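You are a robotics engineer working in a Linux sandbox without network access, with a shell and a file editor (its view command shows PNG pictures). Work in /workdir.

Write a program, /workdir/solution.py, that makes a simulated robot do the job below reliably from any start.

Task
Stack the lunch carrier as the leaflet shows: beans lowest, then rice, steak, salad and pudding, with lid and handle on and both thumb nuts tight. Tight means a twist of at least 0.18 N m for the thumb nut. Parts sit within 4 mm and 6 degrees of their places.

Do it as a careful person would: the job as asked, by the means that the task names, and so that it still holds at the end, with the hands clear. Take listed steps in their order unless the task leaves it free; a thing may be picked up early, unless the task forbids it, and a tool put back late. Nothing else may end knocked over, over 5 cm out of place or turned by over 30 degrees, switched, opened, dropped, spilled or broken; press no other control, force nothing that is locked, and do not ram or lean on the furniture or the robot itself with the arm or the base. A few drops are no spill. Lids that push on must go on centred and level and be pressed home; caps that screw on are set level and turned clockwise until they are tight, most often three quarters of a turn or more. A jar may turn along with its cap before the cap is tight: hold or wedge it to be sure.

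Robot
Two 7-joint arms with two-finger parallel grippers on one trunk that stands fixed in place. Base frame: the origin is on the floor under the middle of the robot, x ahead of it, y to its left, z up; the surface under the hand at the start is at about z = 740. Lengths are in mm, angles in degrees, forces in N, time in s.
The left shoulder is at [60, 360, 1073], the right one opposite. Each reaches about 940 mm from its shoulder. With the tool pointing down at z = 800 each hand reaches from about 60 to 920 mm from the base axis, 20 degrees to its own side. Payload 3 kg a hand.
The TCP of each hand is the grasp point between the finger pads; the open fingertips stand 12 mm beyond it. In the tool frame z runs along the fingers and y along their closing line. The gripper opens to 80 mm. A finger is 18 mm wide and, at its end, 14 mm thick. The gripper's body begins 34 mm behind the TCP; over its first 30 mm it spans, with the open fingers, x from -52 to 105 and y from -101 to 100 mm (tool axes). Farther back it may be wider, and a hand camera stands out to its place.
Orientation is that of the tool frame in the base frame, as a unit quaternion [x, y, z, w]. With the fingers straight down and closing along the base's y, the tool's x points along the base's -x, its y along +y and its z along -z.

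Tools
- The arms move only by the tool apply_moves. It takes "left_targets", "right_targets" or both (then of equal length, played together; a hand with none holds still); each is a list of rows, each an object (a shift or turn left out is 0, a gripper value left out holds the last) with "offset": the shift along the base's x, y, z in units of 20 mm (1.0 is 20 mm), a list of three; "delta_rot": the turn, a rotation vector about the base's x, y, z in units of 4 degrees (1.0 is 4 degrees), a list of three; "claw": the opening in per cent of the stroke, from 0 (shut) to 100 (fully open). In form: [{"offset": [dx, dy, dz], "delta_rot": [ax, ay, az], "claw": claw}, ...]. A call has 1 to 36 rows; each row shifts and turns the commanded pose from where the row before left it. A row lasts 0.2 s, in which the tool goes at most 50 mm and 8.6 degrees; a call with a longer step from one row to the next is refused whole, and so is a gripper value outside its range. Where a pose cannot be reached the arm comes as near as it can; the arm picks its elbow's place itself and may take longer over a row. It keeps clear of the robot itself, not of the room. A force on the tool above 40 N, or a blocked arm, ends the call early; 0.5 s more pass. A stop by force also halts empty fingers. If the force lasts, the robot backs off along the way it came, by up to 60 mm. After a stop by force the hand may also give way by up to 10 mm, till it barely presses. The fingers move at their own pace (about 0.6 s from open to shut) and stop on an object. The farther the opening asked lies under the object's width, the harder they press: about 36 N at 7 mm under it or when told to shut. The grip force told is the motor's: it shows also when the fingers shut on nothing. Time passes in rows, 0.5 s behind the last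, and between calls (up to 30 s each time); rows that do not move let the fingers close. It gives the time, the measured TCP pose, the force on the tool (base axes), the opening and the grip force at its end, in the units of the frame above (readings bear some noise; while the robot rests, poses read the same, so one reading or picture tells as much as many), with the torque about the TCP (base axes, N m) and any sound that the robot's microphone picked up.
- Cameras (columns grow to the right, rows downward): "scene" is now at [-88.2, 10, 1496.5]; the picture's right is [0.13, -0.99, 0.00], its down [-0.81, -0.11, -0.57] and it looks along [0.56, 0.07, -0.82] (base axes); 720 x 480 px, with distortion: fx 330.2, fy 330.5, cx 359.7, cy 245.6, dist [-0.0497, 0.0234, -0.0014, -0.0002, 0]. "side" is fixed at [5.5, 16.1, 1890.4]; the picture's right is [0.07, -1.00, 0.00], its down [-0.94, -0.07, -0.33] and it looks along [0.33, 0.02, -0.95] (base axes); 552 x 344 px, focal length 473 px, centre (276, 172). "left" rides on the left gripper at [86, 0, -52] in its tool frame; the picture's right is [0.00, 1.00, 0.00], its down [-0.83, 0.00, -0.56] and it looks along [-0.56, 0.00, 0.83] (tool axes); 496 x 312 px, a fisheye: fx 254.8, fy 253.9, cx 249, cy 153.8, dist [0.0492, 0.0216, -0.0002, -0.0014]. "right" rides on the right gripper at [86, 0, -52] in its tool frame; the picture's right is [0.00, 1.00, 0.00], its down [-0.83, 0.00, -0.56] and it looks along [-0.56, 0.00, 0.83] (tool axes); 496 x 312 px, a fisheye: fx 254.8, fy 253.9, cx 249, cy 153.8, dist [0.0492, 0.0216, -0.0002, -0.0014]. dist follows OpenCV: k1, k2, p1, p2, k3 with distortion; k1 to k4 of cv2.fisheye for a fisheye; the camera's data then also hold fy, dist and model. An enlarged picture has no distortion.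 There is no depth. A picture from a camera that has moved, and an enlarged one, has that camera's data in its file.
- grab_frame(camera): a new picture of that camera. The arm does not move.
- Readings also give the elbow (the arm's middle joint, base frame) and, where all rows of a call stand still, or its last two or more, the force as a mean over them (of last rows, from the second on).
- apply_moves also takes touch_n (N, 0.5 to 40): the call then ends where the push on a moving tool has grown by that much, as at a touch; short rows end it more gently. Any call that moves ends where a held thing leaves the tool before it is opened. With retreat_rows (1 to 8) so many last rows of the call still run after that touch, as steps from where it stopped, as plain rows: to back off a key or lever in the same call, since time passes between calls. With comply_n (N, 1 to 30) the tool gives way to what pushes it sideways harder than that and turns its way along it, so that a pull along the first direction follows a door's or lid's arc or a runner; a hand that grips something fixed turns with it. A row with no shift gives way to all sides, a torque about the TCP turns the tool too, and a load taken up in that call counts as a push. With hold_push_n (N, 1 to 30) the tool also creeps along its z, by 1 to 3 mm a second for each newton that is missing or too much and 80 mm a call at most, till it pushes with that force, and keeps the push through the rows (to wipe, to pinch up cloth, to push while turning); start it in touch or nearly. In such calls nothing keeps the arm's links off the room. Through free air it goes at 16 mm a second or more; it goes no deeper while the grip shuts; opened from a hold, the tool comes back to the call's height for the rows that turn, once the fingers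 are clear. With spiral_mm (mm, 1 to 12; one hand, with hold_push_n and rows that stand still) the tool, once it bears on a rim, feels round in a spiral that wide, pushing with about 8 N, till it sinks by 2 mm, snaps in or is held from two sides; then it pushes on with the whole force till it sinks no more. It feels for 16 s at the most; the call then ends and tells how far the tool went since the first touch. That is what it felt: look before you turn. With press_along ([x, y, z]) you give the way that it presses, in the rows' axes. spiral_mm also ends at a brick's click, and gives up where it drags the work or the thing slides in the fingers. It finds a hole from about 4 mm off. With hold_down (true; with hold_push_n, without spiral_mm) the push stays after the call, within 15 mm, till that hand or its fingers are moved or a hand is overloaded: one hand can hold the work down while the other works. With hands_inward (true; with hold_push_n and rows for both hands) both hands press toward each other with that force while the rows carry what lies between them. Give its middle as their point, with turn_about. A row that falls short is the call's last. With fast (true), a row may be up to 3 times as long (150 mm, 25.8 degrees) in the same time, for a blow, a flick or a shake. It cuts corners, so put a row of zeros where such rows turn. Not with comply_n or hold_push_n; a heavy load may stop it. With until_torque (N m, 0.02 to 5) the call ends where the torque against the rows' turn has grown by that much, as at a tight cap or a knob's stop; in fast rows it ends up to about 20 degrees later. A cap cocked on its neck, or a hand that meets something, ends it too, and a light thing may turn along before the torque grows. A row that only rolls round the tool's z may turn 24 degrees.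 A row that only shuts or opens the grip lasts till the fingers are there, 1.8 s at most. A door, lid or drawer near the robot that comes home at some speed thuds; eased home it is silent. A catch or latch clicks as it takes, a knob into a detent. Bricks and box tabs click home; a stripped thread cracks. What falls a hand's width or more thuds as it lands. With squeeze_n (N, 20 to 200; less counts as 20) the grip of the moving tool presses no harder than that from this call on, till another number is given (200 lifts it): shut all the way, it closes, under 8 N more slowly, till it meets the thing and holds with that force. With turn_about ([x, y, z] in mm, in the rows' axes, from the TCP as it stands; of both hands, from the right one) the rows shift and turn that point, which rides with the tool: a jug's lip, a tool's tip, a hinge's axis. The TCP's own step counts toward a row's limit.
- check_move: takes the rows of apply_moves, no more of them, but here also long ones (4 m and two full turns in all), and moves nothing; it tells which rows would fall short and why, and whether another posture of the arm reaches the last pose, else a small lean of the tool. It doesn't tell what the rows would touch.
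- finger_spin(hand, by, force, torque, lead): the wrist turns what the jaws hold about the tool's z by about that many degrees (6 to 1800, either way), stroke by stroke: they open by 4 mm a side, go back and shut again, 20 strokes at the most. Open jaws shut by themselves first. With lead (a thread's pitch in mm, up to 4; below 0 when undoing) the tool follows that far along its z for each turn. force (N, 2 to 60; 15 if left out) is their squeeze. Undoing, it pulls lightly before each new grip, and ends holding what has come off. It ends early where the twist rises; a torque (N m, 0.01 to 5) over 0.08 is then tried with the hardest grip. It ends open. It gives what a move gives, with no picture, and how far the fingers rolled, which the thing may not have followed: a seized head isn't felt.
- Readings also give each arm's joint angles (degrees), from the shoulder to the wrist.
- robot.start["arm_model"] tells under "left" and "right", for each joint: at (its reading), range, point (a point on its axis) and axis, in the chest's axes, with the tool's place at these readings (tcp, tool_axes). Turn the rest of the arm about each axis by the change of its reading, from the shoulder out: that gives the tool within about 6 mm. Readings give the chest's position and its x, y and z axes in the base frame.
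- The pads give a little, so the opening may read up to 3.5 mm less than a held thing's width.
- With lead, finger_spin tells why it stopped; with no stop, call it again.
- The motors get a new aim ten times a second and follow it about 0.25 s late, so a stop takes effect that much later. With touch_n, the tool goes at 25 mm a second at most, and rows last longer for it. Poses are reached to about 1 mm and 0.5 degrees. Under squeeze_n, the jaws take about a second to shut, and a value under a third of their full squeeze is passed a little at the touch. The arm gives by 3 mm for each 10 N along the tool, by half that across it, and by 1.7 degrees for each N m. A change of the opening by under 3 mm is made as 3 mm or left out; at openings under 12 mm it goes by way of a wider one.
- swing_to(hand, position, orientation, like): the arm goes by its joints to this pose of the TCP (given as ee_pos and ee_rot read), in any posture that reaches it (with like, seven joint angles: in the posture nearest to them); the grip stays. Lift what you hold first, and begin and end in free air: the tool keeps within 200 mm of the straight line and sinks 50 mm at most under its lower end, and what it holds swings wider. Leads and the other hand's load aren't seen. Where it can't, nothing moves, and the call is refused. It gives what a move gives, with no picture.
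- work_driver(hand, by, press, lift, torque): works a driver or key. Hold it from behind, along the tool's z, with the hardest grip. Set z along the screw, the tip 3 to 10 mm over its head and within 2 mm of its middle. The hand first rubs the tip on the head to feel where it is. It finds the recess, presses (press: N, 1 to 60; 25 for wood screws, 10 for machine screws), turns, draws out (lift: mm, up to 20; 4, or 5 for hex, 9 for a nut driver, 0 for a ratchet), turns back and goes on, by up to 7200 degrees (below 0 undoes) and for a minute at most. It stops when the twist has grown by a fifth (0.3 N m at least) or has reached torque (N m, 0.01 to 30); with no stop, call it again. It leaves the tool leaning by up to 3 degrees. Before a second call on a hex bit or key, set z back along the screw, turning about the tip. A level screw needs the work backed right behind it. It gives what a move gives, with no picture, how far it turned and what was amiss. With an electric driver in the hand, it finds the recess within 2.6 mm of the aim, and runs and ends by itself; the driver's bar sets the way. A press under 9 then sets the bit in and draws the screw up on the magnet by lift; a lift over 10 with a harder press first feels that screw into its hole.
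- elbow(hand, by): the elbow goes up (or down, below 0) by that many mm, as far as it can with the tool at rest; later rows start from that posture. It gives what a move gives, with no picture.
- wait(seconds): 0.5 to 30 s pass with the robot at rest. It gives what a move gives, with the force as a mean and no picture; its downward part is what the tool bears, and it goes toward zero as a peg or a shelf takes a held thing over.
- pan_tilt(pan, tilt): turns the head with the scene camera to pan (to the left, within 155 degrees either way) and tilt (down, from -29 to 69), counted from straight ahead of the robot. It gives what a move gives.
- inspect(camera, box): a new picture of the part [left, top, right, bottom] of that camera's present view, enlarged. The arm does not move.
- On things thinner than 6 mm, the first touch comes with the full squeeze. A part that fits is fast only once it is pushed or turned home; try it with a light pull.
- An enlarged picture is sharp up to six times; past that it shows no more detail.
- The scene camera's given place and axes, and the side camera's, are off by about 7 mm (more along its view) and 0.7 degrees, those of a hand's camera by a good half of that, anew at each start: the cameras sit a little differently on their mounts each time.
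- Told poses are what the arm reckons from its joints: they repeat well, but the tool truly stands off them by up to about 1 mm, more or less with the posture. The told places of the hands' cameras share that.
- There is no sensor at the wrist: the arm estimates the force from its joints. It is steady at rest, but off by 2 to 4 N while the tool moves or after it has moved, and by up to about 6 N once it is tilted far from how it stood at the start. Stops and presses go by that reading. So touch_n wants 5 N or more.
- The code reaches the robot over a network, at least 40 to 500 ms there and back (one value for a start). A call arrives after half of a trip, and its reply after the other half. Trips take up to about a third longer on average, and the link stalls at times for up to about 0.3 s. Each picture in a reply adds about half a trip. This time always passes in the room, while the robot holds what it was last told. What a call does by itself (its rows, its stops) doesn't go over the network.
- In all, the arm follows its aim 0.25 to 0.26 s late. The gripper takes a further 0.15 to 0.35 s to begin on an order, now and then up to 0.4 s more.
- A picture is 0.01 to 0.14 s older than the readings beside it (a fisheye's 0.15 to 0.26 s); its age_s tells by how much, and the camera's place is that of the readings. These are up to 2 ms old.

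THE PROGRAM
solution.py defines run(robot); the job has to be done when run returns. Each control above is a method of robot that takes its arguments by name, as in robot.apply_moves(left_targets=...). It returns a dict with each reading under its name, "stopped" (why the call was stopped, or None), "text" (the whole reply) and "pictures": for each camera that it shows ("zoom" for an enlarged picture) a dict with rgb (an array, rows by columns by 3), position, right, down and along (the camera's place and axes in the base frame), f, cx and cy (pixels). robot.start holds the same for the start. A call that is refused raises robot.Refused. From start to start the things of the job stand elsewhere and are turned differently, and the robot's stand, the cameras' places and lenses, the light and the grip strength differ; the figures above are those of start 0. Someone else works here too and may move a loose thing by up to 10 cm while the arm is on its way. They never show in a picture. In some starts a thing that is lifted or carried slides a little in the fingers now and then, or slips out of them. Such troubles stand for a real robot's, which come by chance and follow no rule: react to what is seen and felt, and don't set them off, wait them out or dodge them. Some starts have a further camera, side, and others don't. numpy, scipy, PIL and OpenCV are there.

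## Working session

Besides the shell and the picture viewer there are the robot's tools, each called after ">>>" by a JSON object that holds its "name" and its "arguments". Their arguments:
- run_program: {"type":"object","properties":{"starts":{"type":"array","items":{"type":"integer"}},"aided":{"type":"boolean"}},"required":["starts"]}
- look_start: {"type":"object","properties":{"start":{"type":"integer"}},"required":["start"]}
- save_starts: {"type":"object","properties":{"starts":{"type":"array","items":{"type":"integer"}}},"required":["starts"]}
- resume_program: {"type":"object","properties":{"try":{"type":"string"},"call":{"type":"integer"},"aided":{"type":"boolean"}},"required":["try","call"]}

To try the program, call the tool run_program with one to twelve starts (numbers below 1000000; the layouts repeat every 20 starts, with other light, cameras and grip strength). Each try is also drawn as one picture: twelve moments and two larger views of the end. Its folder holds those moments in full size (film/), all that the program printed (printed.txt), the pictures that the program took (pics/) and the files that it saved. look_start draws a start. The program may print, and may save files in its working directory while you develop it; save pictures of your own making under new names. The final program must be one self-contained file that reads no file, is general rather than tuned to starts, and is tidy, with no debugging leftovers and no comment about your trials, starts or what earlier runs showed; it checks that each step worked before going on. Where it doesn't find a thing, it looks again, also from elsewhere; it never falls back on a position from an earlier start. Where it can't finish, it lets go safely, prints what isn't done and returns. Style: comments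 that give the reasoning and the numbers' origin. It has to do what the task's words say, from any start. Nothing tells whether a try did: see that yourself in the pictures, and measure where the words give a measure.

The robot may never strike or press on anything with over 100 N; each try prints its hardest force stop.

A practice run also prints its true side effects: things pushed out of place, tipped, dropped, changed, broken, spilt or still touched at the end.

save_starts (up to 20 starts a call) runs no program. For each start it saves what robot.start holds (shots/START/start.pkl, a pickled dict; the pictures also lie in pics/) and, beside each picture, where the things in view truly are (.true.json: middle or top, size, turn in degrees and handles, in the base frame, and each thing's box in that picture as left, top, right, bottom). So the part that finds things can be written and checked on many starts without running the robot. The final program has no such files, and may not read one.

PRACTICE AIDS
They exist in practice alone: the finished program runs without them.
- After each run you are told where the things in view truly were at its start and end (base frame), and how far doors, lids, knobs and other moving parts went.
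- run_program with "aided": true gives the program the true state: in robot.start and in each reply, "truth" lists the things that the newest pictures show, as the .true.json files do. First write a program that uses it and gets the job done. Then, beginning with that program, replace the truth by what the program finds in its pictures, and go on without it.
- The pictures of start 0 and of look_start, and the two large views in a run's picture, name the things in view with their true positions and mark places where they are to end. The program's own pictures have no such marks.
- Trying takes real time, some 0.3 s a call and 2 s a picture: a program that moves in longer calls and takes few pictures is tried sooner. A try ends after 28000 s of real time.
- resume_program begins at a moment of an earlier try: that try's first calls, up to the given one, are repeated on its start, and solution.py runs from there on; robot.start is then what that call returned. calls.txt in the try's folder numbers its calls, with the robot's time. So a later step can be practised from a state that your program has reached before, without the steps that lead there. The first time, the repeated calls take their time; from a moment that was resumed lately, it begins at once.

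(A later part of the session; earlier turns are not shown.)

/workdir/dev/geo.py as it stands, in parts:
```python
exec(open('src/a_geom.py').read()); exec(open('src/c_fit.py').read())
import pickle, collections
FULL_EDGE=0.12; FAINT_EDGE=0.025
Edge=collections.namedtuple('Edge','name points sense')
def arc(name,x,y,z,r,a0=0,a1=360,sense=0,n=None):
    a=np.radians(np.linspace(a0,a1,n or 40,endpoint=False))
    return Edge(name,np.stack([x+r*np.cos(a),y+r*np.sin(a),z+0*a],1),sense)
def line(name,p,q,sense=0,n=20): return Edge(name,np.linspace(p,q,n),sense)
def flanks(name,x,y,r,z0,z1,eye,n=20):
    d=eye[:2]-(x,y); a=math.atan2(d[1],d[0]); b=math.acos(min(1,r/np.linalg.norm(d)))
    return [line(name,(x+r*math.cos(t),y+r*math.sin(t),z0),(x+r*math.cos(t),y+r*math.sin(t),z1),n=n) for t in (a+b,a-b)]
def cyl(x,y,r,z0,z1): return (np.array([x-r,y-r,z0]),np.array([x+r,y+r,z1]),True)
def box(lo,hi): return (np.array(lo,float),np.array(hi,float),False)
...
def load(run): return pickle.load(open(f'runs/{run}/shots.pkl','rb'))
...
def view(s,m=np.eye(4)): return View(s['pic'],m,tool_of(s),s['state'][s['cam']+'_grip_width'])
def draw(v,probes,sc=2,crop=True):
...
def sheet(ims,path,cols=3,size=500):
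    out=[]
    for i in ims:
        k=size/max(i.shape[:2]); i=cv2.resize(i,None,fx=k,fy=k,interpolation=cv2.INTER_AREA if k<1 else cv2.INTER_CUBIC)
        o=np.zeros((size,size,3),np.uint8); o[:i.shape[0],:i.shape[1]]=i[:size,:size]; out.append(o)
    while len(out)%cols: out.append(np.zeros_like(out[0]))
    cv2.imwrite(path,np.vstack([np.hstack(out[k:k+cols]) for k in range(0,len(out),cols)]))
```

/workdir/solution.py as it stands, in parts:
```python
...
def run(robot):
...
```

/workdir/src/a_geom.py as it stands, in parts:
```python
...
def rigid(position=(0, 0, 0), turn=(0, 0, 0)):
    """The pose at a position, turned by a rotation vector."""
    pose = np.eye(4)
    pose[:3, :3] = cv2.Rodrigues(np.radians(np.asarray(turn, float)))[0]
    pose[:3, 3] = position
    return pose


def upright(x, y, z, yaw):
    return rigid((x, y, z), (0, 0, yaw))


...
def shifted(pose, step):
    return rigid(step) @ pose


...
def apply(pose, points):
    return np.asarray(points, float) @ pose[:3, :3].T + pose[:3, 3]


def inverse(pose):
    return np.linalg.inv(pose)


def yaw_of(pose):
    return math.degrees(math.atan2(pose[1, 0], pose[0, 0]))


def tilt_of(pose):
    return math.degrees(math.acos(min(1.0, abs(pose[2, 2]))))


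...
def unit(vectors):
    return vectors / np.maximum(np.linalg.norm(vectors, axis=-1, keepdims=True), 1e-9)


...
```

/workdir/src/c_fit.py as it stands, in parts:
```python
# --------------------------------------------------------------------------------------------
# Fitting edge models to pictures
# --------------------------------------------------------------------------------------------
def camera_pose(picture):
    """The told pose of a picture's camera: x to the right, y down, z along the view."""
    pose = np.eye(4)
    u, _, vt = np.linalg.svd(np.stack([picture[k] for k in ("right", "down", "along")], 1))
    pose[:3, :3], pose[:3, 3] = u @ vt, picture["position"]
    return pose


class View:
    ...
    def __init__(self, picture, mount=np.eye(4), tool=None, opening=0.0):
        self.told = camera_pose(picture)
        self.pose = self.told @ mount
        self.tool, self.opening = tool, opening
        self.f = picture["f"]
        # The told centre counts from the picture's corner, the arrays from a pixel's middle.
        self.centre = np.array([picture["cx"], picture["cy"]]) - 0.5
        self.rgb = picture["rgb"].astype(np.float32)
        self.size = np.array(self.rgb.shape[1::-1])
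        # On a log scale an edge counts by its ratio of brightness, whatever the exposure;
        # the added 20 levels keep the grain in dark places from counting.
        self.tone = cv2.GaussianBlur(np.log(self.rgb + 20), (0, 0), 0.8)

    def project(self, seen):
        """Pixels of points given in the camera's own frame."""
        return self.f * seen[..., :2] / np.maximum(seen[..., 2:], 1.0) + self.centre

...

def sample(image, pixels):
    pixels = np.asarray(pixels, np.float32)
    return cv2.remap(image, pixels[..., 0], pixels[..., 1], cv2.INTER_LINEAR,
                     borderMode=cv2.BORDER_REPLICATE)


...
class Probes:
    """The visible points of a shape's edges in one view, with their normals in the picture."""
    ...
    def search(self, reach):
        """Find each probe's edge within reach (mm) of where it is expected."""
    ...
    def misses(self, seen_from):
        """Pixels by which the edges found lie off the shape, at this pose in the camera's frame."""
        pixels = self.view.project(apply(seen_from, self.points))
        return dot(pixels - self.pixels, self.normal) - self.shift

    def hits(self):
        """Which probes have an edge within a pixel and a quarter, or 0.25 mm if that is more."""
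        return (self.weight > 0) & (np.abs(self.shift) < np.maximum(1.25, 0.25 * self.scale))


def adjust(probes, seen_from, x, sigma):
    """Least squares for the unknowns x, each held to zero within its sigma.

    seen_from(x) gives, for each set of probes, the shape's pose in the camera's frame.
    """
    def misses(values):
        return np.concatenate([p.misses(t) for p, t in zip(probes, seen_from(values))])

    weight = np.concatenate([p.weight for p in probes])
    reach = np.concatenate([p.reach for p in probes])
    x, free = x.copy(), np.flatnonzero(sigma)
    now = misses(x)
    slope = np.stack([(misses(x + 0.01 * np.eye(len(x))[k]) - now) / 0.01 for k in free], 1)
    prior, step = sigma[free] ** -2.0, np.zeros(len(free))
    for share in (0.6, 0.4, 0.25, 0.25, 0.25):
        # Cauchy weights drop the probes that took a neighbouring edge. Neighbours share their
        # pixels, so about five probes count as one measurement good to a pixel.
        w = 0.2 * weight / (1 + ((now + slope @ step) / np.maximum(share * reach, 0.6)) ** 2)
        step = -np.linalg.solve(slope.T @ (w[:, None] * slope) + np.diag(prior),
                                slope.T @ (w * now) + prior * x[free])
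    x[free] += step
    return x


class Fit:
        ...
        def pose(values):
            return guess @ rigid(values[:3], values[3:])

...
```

View /workdir/pics/a.png

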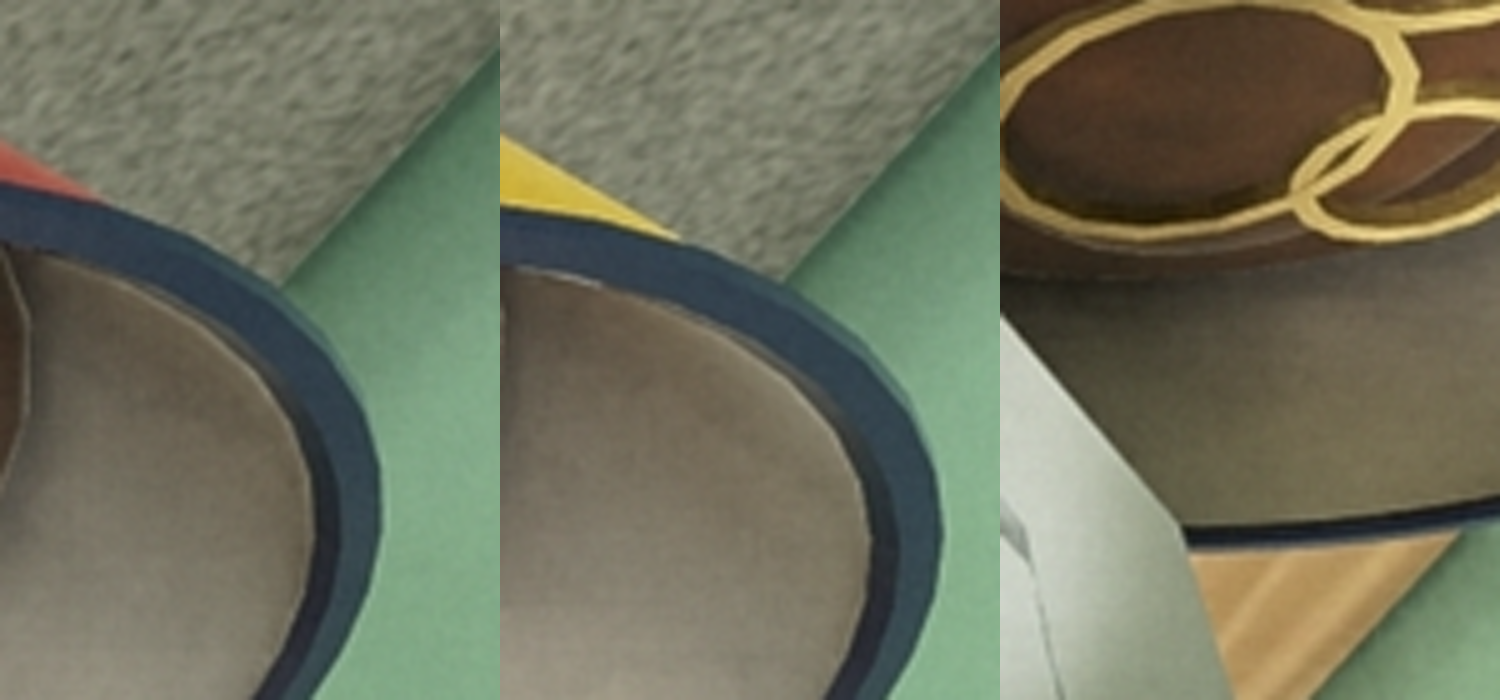

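```bash
cd /workdir; cat >> dev/geo.py <<'E'
def bead(name,r,z,t,eye,n=120):
    a=np.radians(np.linspace(0,360,n,endpoint=False)); c=np.stack([r*np.cos(a),r*np.sin(a),z+0*a],1)
    tan=np.stack([-np.sin(a),np.cos(a),0*a],1); side=unit(np.cross(tan,eye-c))
    return [Edge(name,c+t*side,1),Edge(name,c-t*side,-1)]
class Sh:
    behind_hand=True
    def __init__(s,G): s.G=G
class Pan(Sh):
    D=dict(r=54.2,z=40.6,t=1.4,ex=70,ez=32,er=11,hr=4,tab=9)
    @property
    def solids(s): return [cyl(0,0,52.6,0,39)]
    def edges(s,eye):
        G=s.G; E=bead('rim',G['r'],G['z'],G['t'],eye)
        for k in (1,-1):
            E+=[arc('hole',k*G['ex'],0,G['ez'],G['hr'],n=24),arc('ear',k*G['ex'],0,G['ez'],G['er'],90*(1-k)-120,90*(1-k)+120,n=36)]
        return E
class Lid(Sh):
    D=dict(r=56,z=6,kr=15.5,kz=23.5,ex=70,ez=24,er=11,hr=4)
    @property
    def solids(s): return [cyl(0,0,14.5,0,23)]+[cyl(k*70,0,10.3,0,23) for k in (1,-1)]
    def edges(s,eye):
        G=s.G; a=math.degrees(math.atan2(eye[1],eye[0])); E=[arc('disc',0,0,G['z'],G['r'],n=100),arc('knob',0,0,G['kz'],G['kr'],a+100,a+260,n=30)]+flanks('knob',0,0,G['kr'],17,22,eye,6)
        for k in (1,-1):
            E+=[arc('hole',k*G['ex'],0,G['ez'],G['hr'],n=24),arc('ear',k*G['ex'],0,G['ez'],G['er'],n=40)]
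        return E
class Nut(Sh):
    D=dict(hr=3.2,hz=14,r=13.2,z=13)
    solids=[]
    def edges(s,eye):
        G=s.G; return [arc('hole',0,0,G['hz'],G['hr'],n=30),arc('top',0,0,G['z'],G['r'],n=72)]
class Tip(Sh):
    D=dict(r=3,dr=2,jz=-25)
    solids=[]
    def edges(s,eye):
        G=s.G; a=math.degrees(math.atan2(eye[1],eye[0])); return [arc('top',0,0,0,G['dr'],n=24),arc('joint',0,0,G['jz'],G['r'],a-60,a+60,n=10)]+flanks('fl',0,0,G['r'],-24,-3,eye)
class Handle(Sh):
    D=dict(ex=70,ez=6,er=11,hr=4,hw=11,wz=36,wr=7.5,px=33,pz=44,pw=8)
    solids=[box((-33,-6,29),(33,6,43))]+[box((k*31-2,-7,6),(k*31+2,7,43)) for k in (1,-1)]
    def edges(s,eye):
        G=s.G; E=[]
        for k in (1,-1):
            E+=[arc('hole',k*G['ex'],0,G['ez'],G['hr'],n=24),arc('ear',k*G['ex'],0,G['ez'],G['er'],90*(1-k)-120,90*(1-k)+120,n=36)]
            E+=[line('plate',(-60,k*G['hw'],G['ez']),(60,k*G['hw'],G['ez']),n=50),line('post',(k*G['px'],-6,G['pz']),(k*G['px'],6,G['pz']),n=10)]
        d=eye[1:]-(0,G['wz']); a=math.atan2(d[1],d[0]); b=math.acos(G['wr']/np.linalg.norm(d))
        for t in (a+b,a-b):
            y,z=G['wr']*math.cos(t),G['wz']+G['wr']*math.sin(t); E.append(line('wood',(-25,y,z),(25,y,z),n=30))
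        return E
NOM=rigid((86,0,-52),(-26.8,-26.8,87.08))
def ba(items,G,frozen=(),use_tool=False,reaches=(8,5,3,2,1.2,0.8,0.6),slack=0.001,fix_mount=None):
    """items: (cls, shot, object key, pose0, sigma)"""
    keys=[(c,k) for c in G for k in G[c]]; objs=list(dict.fromkeys(i[2] for i in items))
    cams=list(dict.fromkeys(i[1]['run']+i[1]['cam'] for i in items)); shots=list(dict.fromkeys(id(i[1]) for i in items))
    nk=len(keys); n=nk+6*len(objs)+6*len(cams)+3*len(shots); x=np.zeros(n); sig=np.ones(n)
    sig[:nk]=[1e-3 if (c.__name__,k) in frozen else 1.5 for c,k in keys]
    for it in items: j=nk+6*objs.index(it[2]); sig[j:j+6]=np.maximum(it[4],1e-3)
    for c in range(len(cams)): j=nk+6*len(objs)+6*c; sig[j:j+6]=[4,4,4,.5,.5,.5]
    sig[n-3*len(shots):]=slack
    V=[view(i[1]) for i in items]
    def state(x,k):
        cls,s,o,p0,_=items[k]; g={kk:G[c][kk]+x[j] for j,(c,kk) in enumerate(keys) if c is cls}
        j=nk+6*objs.index(o); P=p0@rigid(x[j:j+3],x[j+3:j+6]); j=nk+6*len(objs)+6*cams.index(s['run']+s['cam']); m=rigid(x[j:j+3],x[j+3:j+6])
        j=n-3*len(shots)+3*shots.index(id(s))
        V[k].pose=shifted((V[k].tool@NOM if use_tool else V[k].told)@m,x[j:j+3])
        if o.startswith('tool'): P=V[k].tool@P
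        return cls(g),P
    for reach in reaches:
        Pr=[Probes(*(lambda sp:(sp[0],V[k],sp[1]))(state(x,k))).search(reach) for k in range(len(items))]
        def res(x):
            out=[]
            for k,p in enumerate(Pr):
                sh,P=state(x,k); eye=apply(inverse(P),V[k].pose[:3,3]); p.points=np.vstack([e.points for e in sh.edges(eye)])[p.keep]
                out.append(p.misses(inverse(V[k].pose)@P))
            return np.concatenate(out)
        w0=np.concatenate([p.weight for p in Pr]); rc=np.concatenate([p.reach for p in Pr]); r=res(x)
        J=np.stack([(res(x+.01*np.eye(n)[j])-r)/.01 for j in range(n)],1); st=np.zeros(n); pri=sig**-2.
        if reach>2.5: pri[:nk]=1e4
        for sh in (.6,.4,.25,.25,.25):
            w=.2*w0/(1+((r+J@st)/np.maximum(sh*rc,.6))**2); H=J.T@(w[:,None]*J)+np.diag(pri); st=-np.linalg.solve(H,J.T@(w*r)+pri*x)
        x=x+st
    sd=np.sqrt(np.diag(np.linalg.inv(H)))
    Pr=[Probes(*(lambda sp:(sp[0],V[k],sp[1]))(state(x,k))).search(.8) for k in range(len(items))]
    print('hit',[round(float(p.hits().mean()),2) for p in Pr],'med',[round(float(np.median(np.abs(p.shift[p.weight>0]))),2) for p in Pr])
    for c in G: print(c.__name__,' '.join(f'{k}={G[c][k]+x[j]:.2f}({sd[j]:.2f})' for j,(cc,k) in enumerate(keys) if cc is c))
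    for o in objs[:8]:
        k=[i[2] for i in items].index(o); P=state(x,k)[1]; print(o,P[:3,3].round(2),round(yaw_of(P),2),round(tilt_of(P),2))
    for c,nm in enumerate(cams): j=nk+6*len(objs)+6*c; print(nm,x[j:j+6].round(2),sd[j:j+6].round(2))
    if slack>.01: print(x[n-3*len(shots):].reshape(-1,3).round(1).tolist())
    return V,Pr,x,state
def loadr(run):
    S=load(run)
    for s in S: s['run']=run.split('_')[1]
    return S
E
cat > dev/g2.py <<'E'
exec(open('dev/geo.py').read())
S=loadr('003_start3'); sg=[5,5,.01,0,0,3]
items=[(Pan,s,'pan',upright(555,-188,740,158),sg) for s in S[:4]]+[(Lid,s,'lid',upright(630,-420,740,-126),sg) for s in S[4:8]]+[(Nut,s,'nut',upright(410,-284,740,0),[5,5,.01,0,0,0]) for s in S[8:12]]
G={c:dict(c.D) for c in (Pan,Lid,Nut)}
for ut,sl in ((False,.001),(True,.001),(False,1)):
    V,Pr,x,_=ba(items,G,use_tool=ut,slack=sl,frozen=[('Lid','ex'),('Pan','ex'),('Nut','hz')])
sheet([draw(v,[p]) for v,p in zip(V,Pr)][0:10:1][:9],'pics/a.png',3,420)
E
time python3 dev/g2.py
```

```text
hit [1.0, 0.88, 1.0, 1.0, 0.99, 0.95, 0.99, 0.99, 0.72, 0.8, 0.92, 0.65] med [0.23, 0.29, 0.23, 0.14, 0.18, 0.16, 0.12, 0.16, 1.52, 1.17, 0.76, 1.85]
Pan r=54.04(0.07) z=41.17(0.12) t=1.18(0.04) ex=70.00(0.00) ez=33.99(0.13) er=11.02(0.08) hr=4.04(0.09) tab=9.00(1.50)
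Lid r=55.94(0.09) z=9.12(0.16) kr=15.78(0.16) kz=22.21(0.31) ex=70.00(0.00) ez=24.22(0.14) er=11.03(0.08) hr=3.91(0.09)
Nut hr=3.26(0.04) hz=14.00(0.00) r=13.63(0.03) z=12.98(0.06)
pan [ 556.38 -189.15  740.  ] 158.28 0.0
lid [ 631.07 -421.37  740.  ] -126.32 0.0
nut [ 411.26 -285.06  740.  ] 0.0 0.0
start3right [ 0.71 -5.3  -2.08  0.02 -0.07 -0.17] [0.14 0.14 0.21 0.05 0.04 0.1 ]
hit [1.0, 0.89, 1.0, 1.0, 1.0, 0.92, 0.99, 0.99, 0.7, 0.93, 0.9, 0.24] med [0.38, 0.44, 0.26, 0.2, 0.12, 0.58, 0.11, 0.15, 1.33, 1.03, 0.6, 4.26]
Pan r=54.05(0.07) z=41.19(0.13) t=1.18(0.04) ex=70.00(0.00) ez=34.05(0.14) er=11.03(0.09) hr=4.04(0.10) tab=9.00(1.50)
Lid r=55.94(0.09) z=9.18(0.19) kr=15.77(0.15) kz=22.30(0.31) ex=70.00(0.00) ez=24.30(0.15) er=11.02(0.08) hr=3.91(0.09)
Nut hr=3.24(0.04) hz=14.00(0.00) r=13.60(0.03) z=13.08(0.06)
pan [ 555.97 -188.44  740.  ] 158.03 0.0
lid [ 630.69 -420.84  740.  ] -126.61 0.0
nut [ 410.68 -284.21  740.  ] 0.0 0.0
start3right [ 1.08 -5.56 -2.14  0.04 -0.2   0.06] [0.15 0.15 0.22 0.05 0.05 0.11]
hit [1.0, 0.88, 1.0, 1.0, 1.0, 0.96, 0.99, 0.98, 0.99, 0.76, 0.51, 0.97] med [0.21, 0.25, 0.2, 0.18, 0.07, 0.16, 0.1, 0.08, 0.21, 1.13, 1.2, 0.19]
Pan r=54.03(0.09) z=41.60(0.67) t=1.18(0.04) ex=70.00(0.00) ez=34.45(0.67) er=11.03(0.09) hr=4.05(0.09) tab=9.00(1.50)
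Lid r=55.97(0.09) z=9.42(0.63) kr=15.76(0.14) kz=22.71(0.65) ex=70.00(0.00) ez=24.60(0.62) er=11.02(0.08) hr=3.91(0.09)
Nut hr=3.24(0.04) hz=14.00(0.00) r=13.39(0.09) z=13.03(0.07)
pan [ 557.06 -189.03  740.  ] 158.1 0.0
lid [ 631.86 -421.21  740.  ] -126.48 0.0
nut [ 410.41 -284.1   740.  ] -0.0 0.0
start3right [ 1.57 -3.49 -2.23  0.17 -0.23 -0.04] [0.72 0.48 0.66 0.07 0.17 0.17]
[[-0.5, -0.1, -0.2], [-0.0, -0.1, -0.8], [0.0, 0.9, -0.1], [0.4, -0.7, -0.4], [-0.3, 0.2, -0.2], [-0.3, -0.1, -0.6], [0.0, 0.9, -0.3], [0.5, -0.9, -0.3], [-1.3, 0.2, -1.7], [2.4, 0.1, 5.2], [-0.2, -0.9, 2.7], [-0.9, 0.5, -1.7]]
real	0m15.889s
user	0m16.801s
sys	0m1.700s
```

View /workdir/pics/a.png

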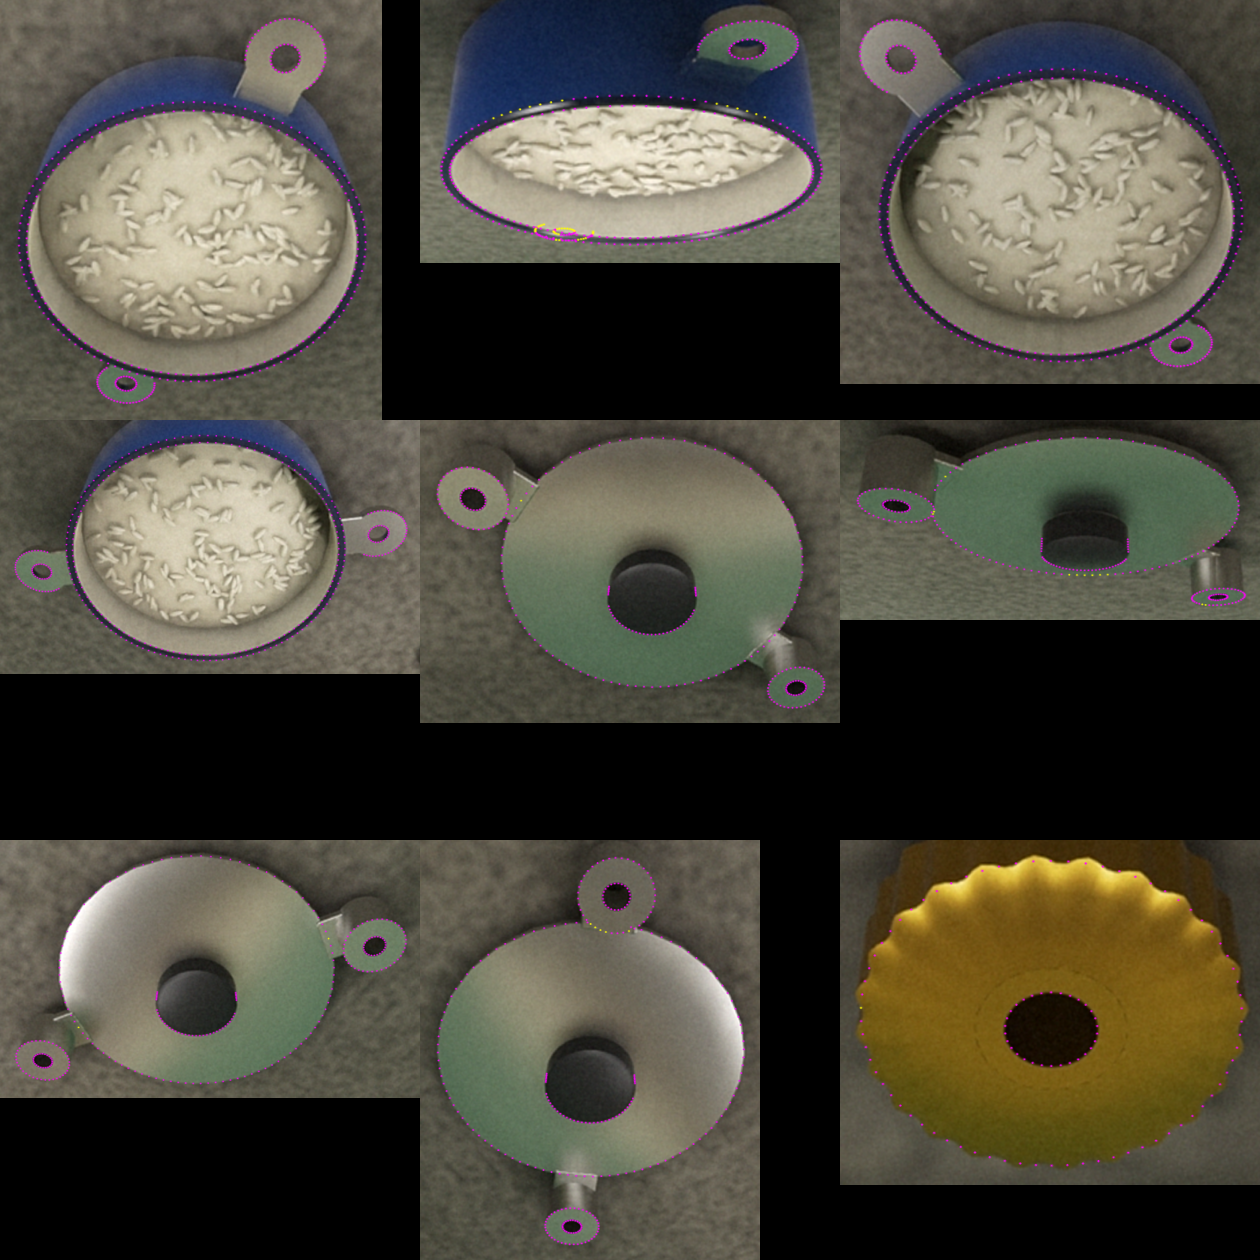

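```bash
cd /workdir; cat > dev/g3.py <<'E'
exec(open('dev/geo.py').read())
import glob
Ts=[]
for i in range(20):
    s=pickle.load(open(f'shots/{i}/start.pkl','rb'))
    for h in ('left','right'): Ts.append(inverse(tool_of(dict(cam=h,state=s)))@camera_pose(s['pictures'][h]))
Ts=np.array(Ts); print(Ts[:,:3,3].mean(0),Ts[:,:3,3].std(0),Ts[:,:3,2].mean(0), np.degrees(np.arcsin(Ts[:,0,2].mean())))
a=math.asin(-Ts[:,0,2].mean()); NOM=np.eye(4); NOM[:3,:3]=np.array([[0,1,0],[-math.cos(a),0,-math.sin(a)],[-math.sin(a),0,math.cos(a)]]).T; NOM[:3,3]=Ts[:,:3,3].mean(0)*[1,0,1]
def tool_of(s): return camera_pose(s['pic'])@inverse(NOM)
class Fing(Sh):
    D=dict(x=8.7,z=12,y1=9,y2=14,slope=0.0)
    solids=[]; behind_hand=False; w=80
    def edges(s,eye):
        G=s.G; w=s.w/2; E=[]
        for k in (1,-1):
            E+=[line('tip',(G['x'],k*(w+5),G['z']),(G['x'],k*(w+12.5),G['z']),n=12),line('seam',(G['x'],k*(w+G['y1']),10),(G['x'],k*(w+G['y1']),-4),n=16)]
        return E
S=loadr('003_start3'); S4=loadr('004_start3'); sg=[5,5,.01,0,0,3]
m=rigid((0.71,-5.3,-2.08),(.02,-.07,-.17))
ims=[]
for s in (S[0],S4[0],S4[2]):
    v=view(s,m); f=Fing(Fing.D); f.w=v.opening; ims.append(draw(v,[Probes(f,v,v.tool)],4))
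sheet(ims,'pics/a.png',3,500)
items=[(Handle,s,'handle',upright(459,23,740,-66),sg) for s in S4[-3:]]+[(Tip,s,'tip',upright(609.6,77.4,984,0),[5,5,.3,0,0,0]) for s in S4[-7:-4]]
V,Pr,x,_=ba(items,{c:dict(c.D) for c in (Handle,Tip)},frozen=[('Handle','ex')],reaches=(8,6,4,3,2,2,1.2,.8,.6))
sheet(ims+[draw(v,[p]) for v,p in zip(V,Pr)],'pics/a.png',3,400)
E
time python3 dev/g3.py
```

```text
[ 8.64297917e+01 -4.45860365e-02 -5.18567715e+01] [0.59389731 0.48474178 0.45185742] [-5.62094052e-01  8.44846870e-05  8.27071817e-01] -34.20073943026289
hit [0.82, 0.69, 0.77, 0.46, 1.0, 0.32] med [0.36, 0.27, 0.34, 1.45, 0.17, 0.37]
Handle ex=70.00(0.00) ez=1.25(0.70) er=11.51(0.16) hr=4.05(0.17) hw=11.53(0.10) wz=32.42(0.62) wr=8.23(0.13) px=31.67(0.23) pz=45.53(0.61) pw=8.00(1.50)
Tip r=3.02(0.04) dr=2.08(0.05) jz=-23.81(0.28)
handle [456.06  24.16 740.  ] -65.67 0.0
tip [605.91  79.69 984.24] -0.0 0.0
start3left [  3.94  -6.41 -11.2   -0.7    0.15  -0.18] [0.68 0.83 0.77 0.28 0.22 0.32]
real	0m4.299s
user	0m3.812s
sys	0m1.687s
```

View /workdir/pics/a.png

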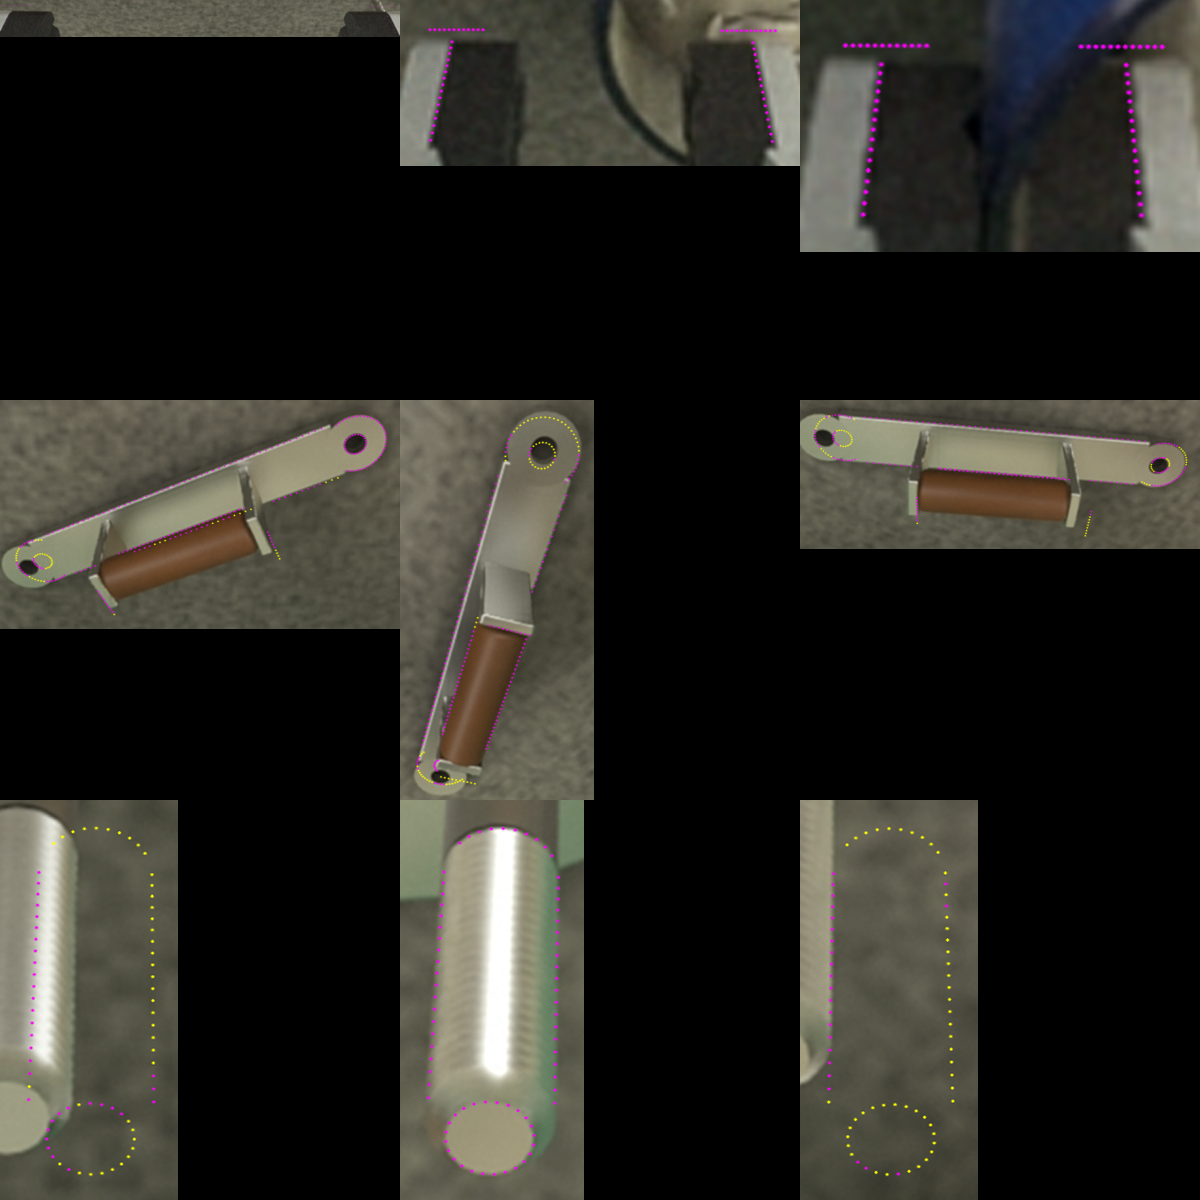

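```bash
cd /workdir; python3 - <<'E'
s=open('src/c_fit.py').read()
s=s.replace('''    def project(self, seen):''','''    def grain(self, blur):
        """Edge directions, as (cos, sin) of twice their angle, seen at a blur in pixels.

        A clean edge gives length 1; speckle and food, with edges every way, give about 0.
        Returns the field and the factor by which it is smaller than the picture.
        """
        level = max(0, round(2 * math.log2(blur)))
        if level not in self.fields:
            shrink = 2 ** (level / 2)
            small = cv2.resize(self.tone, None, fx=1 / shrink, fy=1 / shrink,
                               interpolation=cv2.INTER_AREA)
            gx, gy = (cv2.Sobel(small, cv2.CV_32F, *d, scale=0.25) for d in ((1, 0), (0, 1)))
            tensor = np.stack([gx * gx - gy * gy, 2 * gx * gy, gx * gx + gy * gy], 2).mean(3)
            tensor = cv2.GaussianBlur(tensor, (0, 0), 0.7)
            self.fields[level] = tensor[..., :2] / (tensor[..., 2:] + (FULL_EDGE / 2) ** 2), shrink
        return self.fields[level]

    def project(self, seen):''')
s=s.replace("(0, 0), 0.8)\n","(0, 0), 0.8)\n        self.fields = {}\n")
s=s.replace('''def adjust(probes''','''def scan(shape, views, guess, half, step, turns=(0,), screens=(), most=120):
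    """The best match of a shape on a grid of level shifts and turns round a guess.

    Returns (score, pose); the score is 1 if every edge is there and about 0 by chance.
    """
    span = np.arange(-round(half / step), round(half / step) + 1) * step
    shifts = np.stack(np.meshgrid(span, span, [0]), -1).reshape(-1, 3).astype(np.float32)
    best = (-1.0, guess)
    for turn in turns:
        pose = upright(*guess[:3, 3], turn) @ rigid(-guess[:3, 3]) @ guess
        total, count = np.zeros(len(shifts)), 0
        for view in views:
            probes = Probes(shape, view, pose, screens)
            if not len(probes.points):
                continue
            some = slice(None, None, -(-len(probes.points) // most))
            field, shrink = view.grain(0.7 * step * np.median(probes.scale))
            into = inverse(view.pose)
            seen = (apply(into @ pose, probes.points[some]).astype(np.float32)[None]
                    + (shifts @ into[:3, :3].T.astype(np.float32))[:, None])
            pixels = (view.project(seen) + 0.5) / shrink - 0.5
            nx, ny = probes.normal[some].T
            found = sample(field, pixels, cv2.BORDER_CONSTANT)
            total += found[..., 0] @ (nx * nx - ny * ny) + found[..., 1] @ (2 * nx * ny)
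            count += len(nx)
        score = total / max(count, 20)
        if score.max() > best[0]:
            best = (float(score.max()), shifted(pose, shifts[score.argmax()]))
    return best


def adjust(probes''')
s=s.replace("def sample(image, pixels):","def sample(image, pixels, border=cv2.BORDER_REPLICATE):").replace("""cv2.INTER_LINEAR,
                     borderMode=cv2.BORDER_REPLICATE)""","cv2.INTER_LINEAR, borderMode=border)")
open('src/c_fit.py','w').write(s)
s=open('dev/geo.py').read()
s+='''
a_=math.radians(34.2); NOM=np.eye(4); NOM[:3,:3]=np.array([[0,1,0],[-math.cos(a_),0,-math.sin(a_)],[-math.sin(a_),0,math.cos(a_)]]).T; NOM[:3,3]=(86.4,0,-51.9)
def tool_of(s): return camera_pose(s['pic'])@inverse(NOM)
Pan.D.update(r=54,z=41,t=1.2,ez=34); Lid.D.update(z=9,kr=15.7,kz=22.2); Nut.D.update(hr=3.25,r=13.5); Tip.D.update(jz=-24)
class Fing(Sh):
    D=dict(x=8.7,z=10,y1=9,y2=9)
    solids=[]; behind_hand=False; w=80
    def edges(s,eye):
        G=s.G; w=s.w/2; E=[]
        for k in (1,-1):
            E+=[line('tip',(G['x'],k*(w+4),G['z']),(G['x'],k*(w+12.5),G['z']),n=12),line('seam',(G['x'],k*(w+G['y1']),9),(G['x'],k*(w+G['y2']),-3),n=16)]
        return E
def fing(w): return type('Fing',(Fing,),dict(w=w))
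'''
s=s.replace("def ba(items,G,","def ba(items,G,m0=np.eye(4),").replace("m=rigid(x[j:j+3],x[j+3:j+6])","m=m0@rigid(x[j:j+3],x[j+3:j+6])").replace("if c is cls}","if issubclass(cls,c)}")
open('dev/geo.py','w').write(s)
E
cat > dev/g3.py <<'E'
exec(open('dev/geo.py').read())
S=loadr('003_start3'); S4=loadr('004_start3'); sg=[5,5,.01,0,0,3]
items=[(Pan,s,'pan',upright(556.4,-189.1,740,158),sg) for s in S[:4]]+[(Lid,s,'lid',upright(631,-421.4,740,-126),sg) for s in S[4:8]]
items+=[(fing(s['state']['right_grip_width']),s,'tool',np.eye(4),[0]*6) for s in (S[0],S[4],S4[0],S4[1])]
V,Pr,x,_=ba(items,{c:dict(c.D) for c in (Pan,Lid,Fing)},m0=rigid((0.71,-5.3,-2.08)),frozen=[('Lid','ex'),('Pan','ex'),('Pan','ez'),('Lid','ez')],reaches=(2,2,1.2,.8,.6))
ims=[draw(v,[p],4) for v,p in zip(V,Pr)][-2:]
for s in S4[-3:]: print(scan(Handle(Handle.D),[view(s)],upright(459,23,740,-66),15,1,(-2,0,2))[1][:2,3], end=' ')
for s in S4[-7:-4]:
    sc,P=scan(Tip(Tip.D),[view(s)],upright(609.6,77.4,984,0),15,.5); print(round(sc,2),P[:2,3],yaw_of(tool_of(s)))
items=[(Handle,s,'handle',upright(459,23,740,-66),sg) for s in S4[-3:]]+[(Tip,s,'tip',upright(609.6,77.4,984,0),[5,5,.3,0,0,0]) for s in S4[-7:-4]]
v=view(S4[-3]); sc,P=scan(Handle(Handle.D),[v],upright(459,23,740,-66),15,1); d=v.pose[:3,:3].T@(np.array([459,23,740])-P[:3,3]); print(d)
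V,Pr,x,_=ba(items,{c:dict(c.D) for c in (Handle,Tip)},m0=rigid(d),frozen=[('Handle','ex')],reaches=(3,3,2,2,2,1.2,.8,.6))
sheet(ims+[draw(v,[p]) for v,p in zip(V,Pr)],'pics/a.png',4,330)
E
time python3 dev/g3.py
```

```text
hit [1.0, 0.87, 1.0, 0.99, 0.99, 0.93, 0.99, 0.99, 0.97, 0.97, 0.95, 0.98] med [0.23, 0.33, 0.26, 0.16, 0.18, 0.17, 0.11, 0.19, 0.09, 0.08, 0.14, 0.1]
Pan r=54.03(0.07) z=41.11(0.10) t=1.18(0.04) ex=70.00(0.00) ez=34.00(0.00) er=11.01(0.08) hr=4.04(0.09) tab=9.00(1.50)
Lid r=55.94(0.09) z=9.03(0.14) kr=15.81(0.16) kz=22.02(0.31) ex=70.00(0.00) ez=24.00(0.00) er=11.02(0.08) hr=3.91(0.09)
Fing x=9.28(0.65) z=9.90(0.51) y1=9.04(0.40) y2=9.02(0.29)
pan [ 556.35 -189.17  740.  ] 158.21 0.0
lid [ 631.11 -421.38  740.  ] -126.4 0.0
tool [ 517.34 -188.29  899.77] 179.86 0.05
start3right [-0.01  0.    0.05  0.04 -0.07 -0.09] [0.26 0.25 0.22 0.07 0.07 0.09]
[459.  16.] [455.  18.] [462.  18.] 0.77 [610.1  71.4] 179.92371767048684
0.73 [606.6  72.4] 130.07633011519243
0.81 [614.1  73.9] -130.14669577481197
[6.9999012  0.03419067 0.01463583]
hit [0.92, 0.98, 0.93, 1.0, 1.0, 1.0] med [0.24, 0.12, 0.2, 0.82, 0.56, 0.23]
Handle ex=70.00(0.00) ez=5.61(0.53) er=11.05(0.10) hr=3.88(0.10) hw=11.05(0.11) wz=35.34(0.51) wr=7.73(0.11) px=32.17(0.31) pz=45.14(0.61) pw=8.00(1.50)
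Tip r=2.98(0.03) dr=2.01(0.03) jz=-23.52(0.19)
handle [458.63  22.04 740.  ] -66.16 0.0
tip [609.82  76.63 983.98] -0.0 0.0
start3left [-2.06 -0.06 -3.    0.15  0.09  0.28] [0.39 0.59 0.5  0.21 0.14 0.26]
real	0m7.476s
user	0m6.503s
sys	0m2.492s
```

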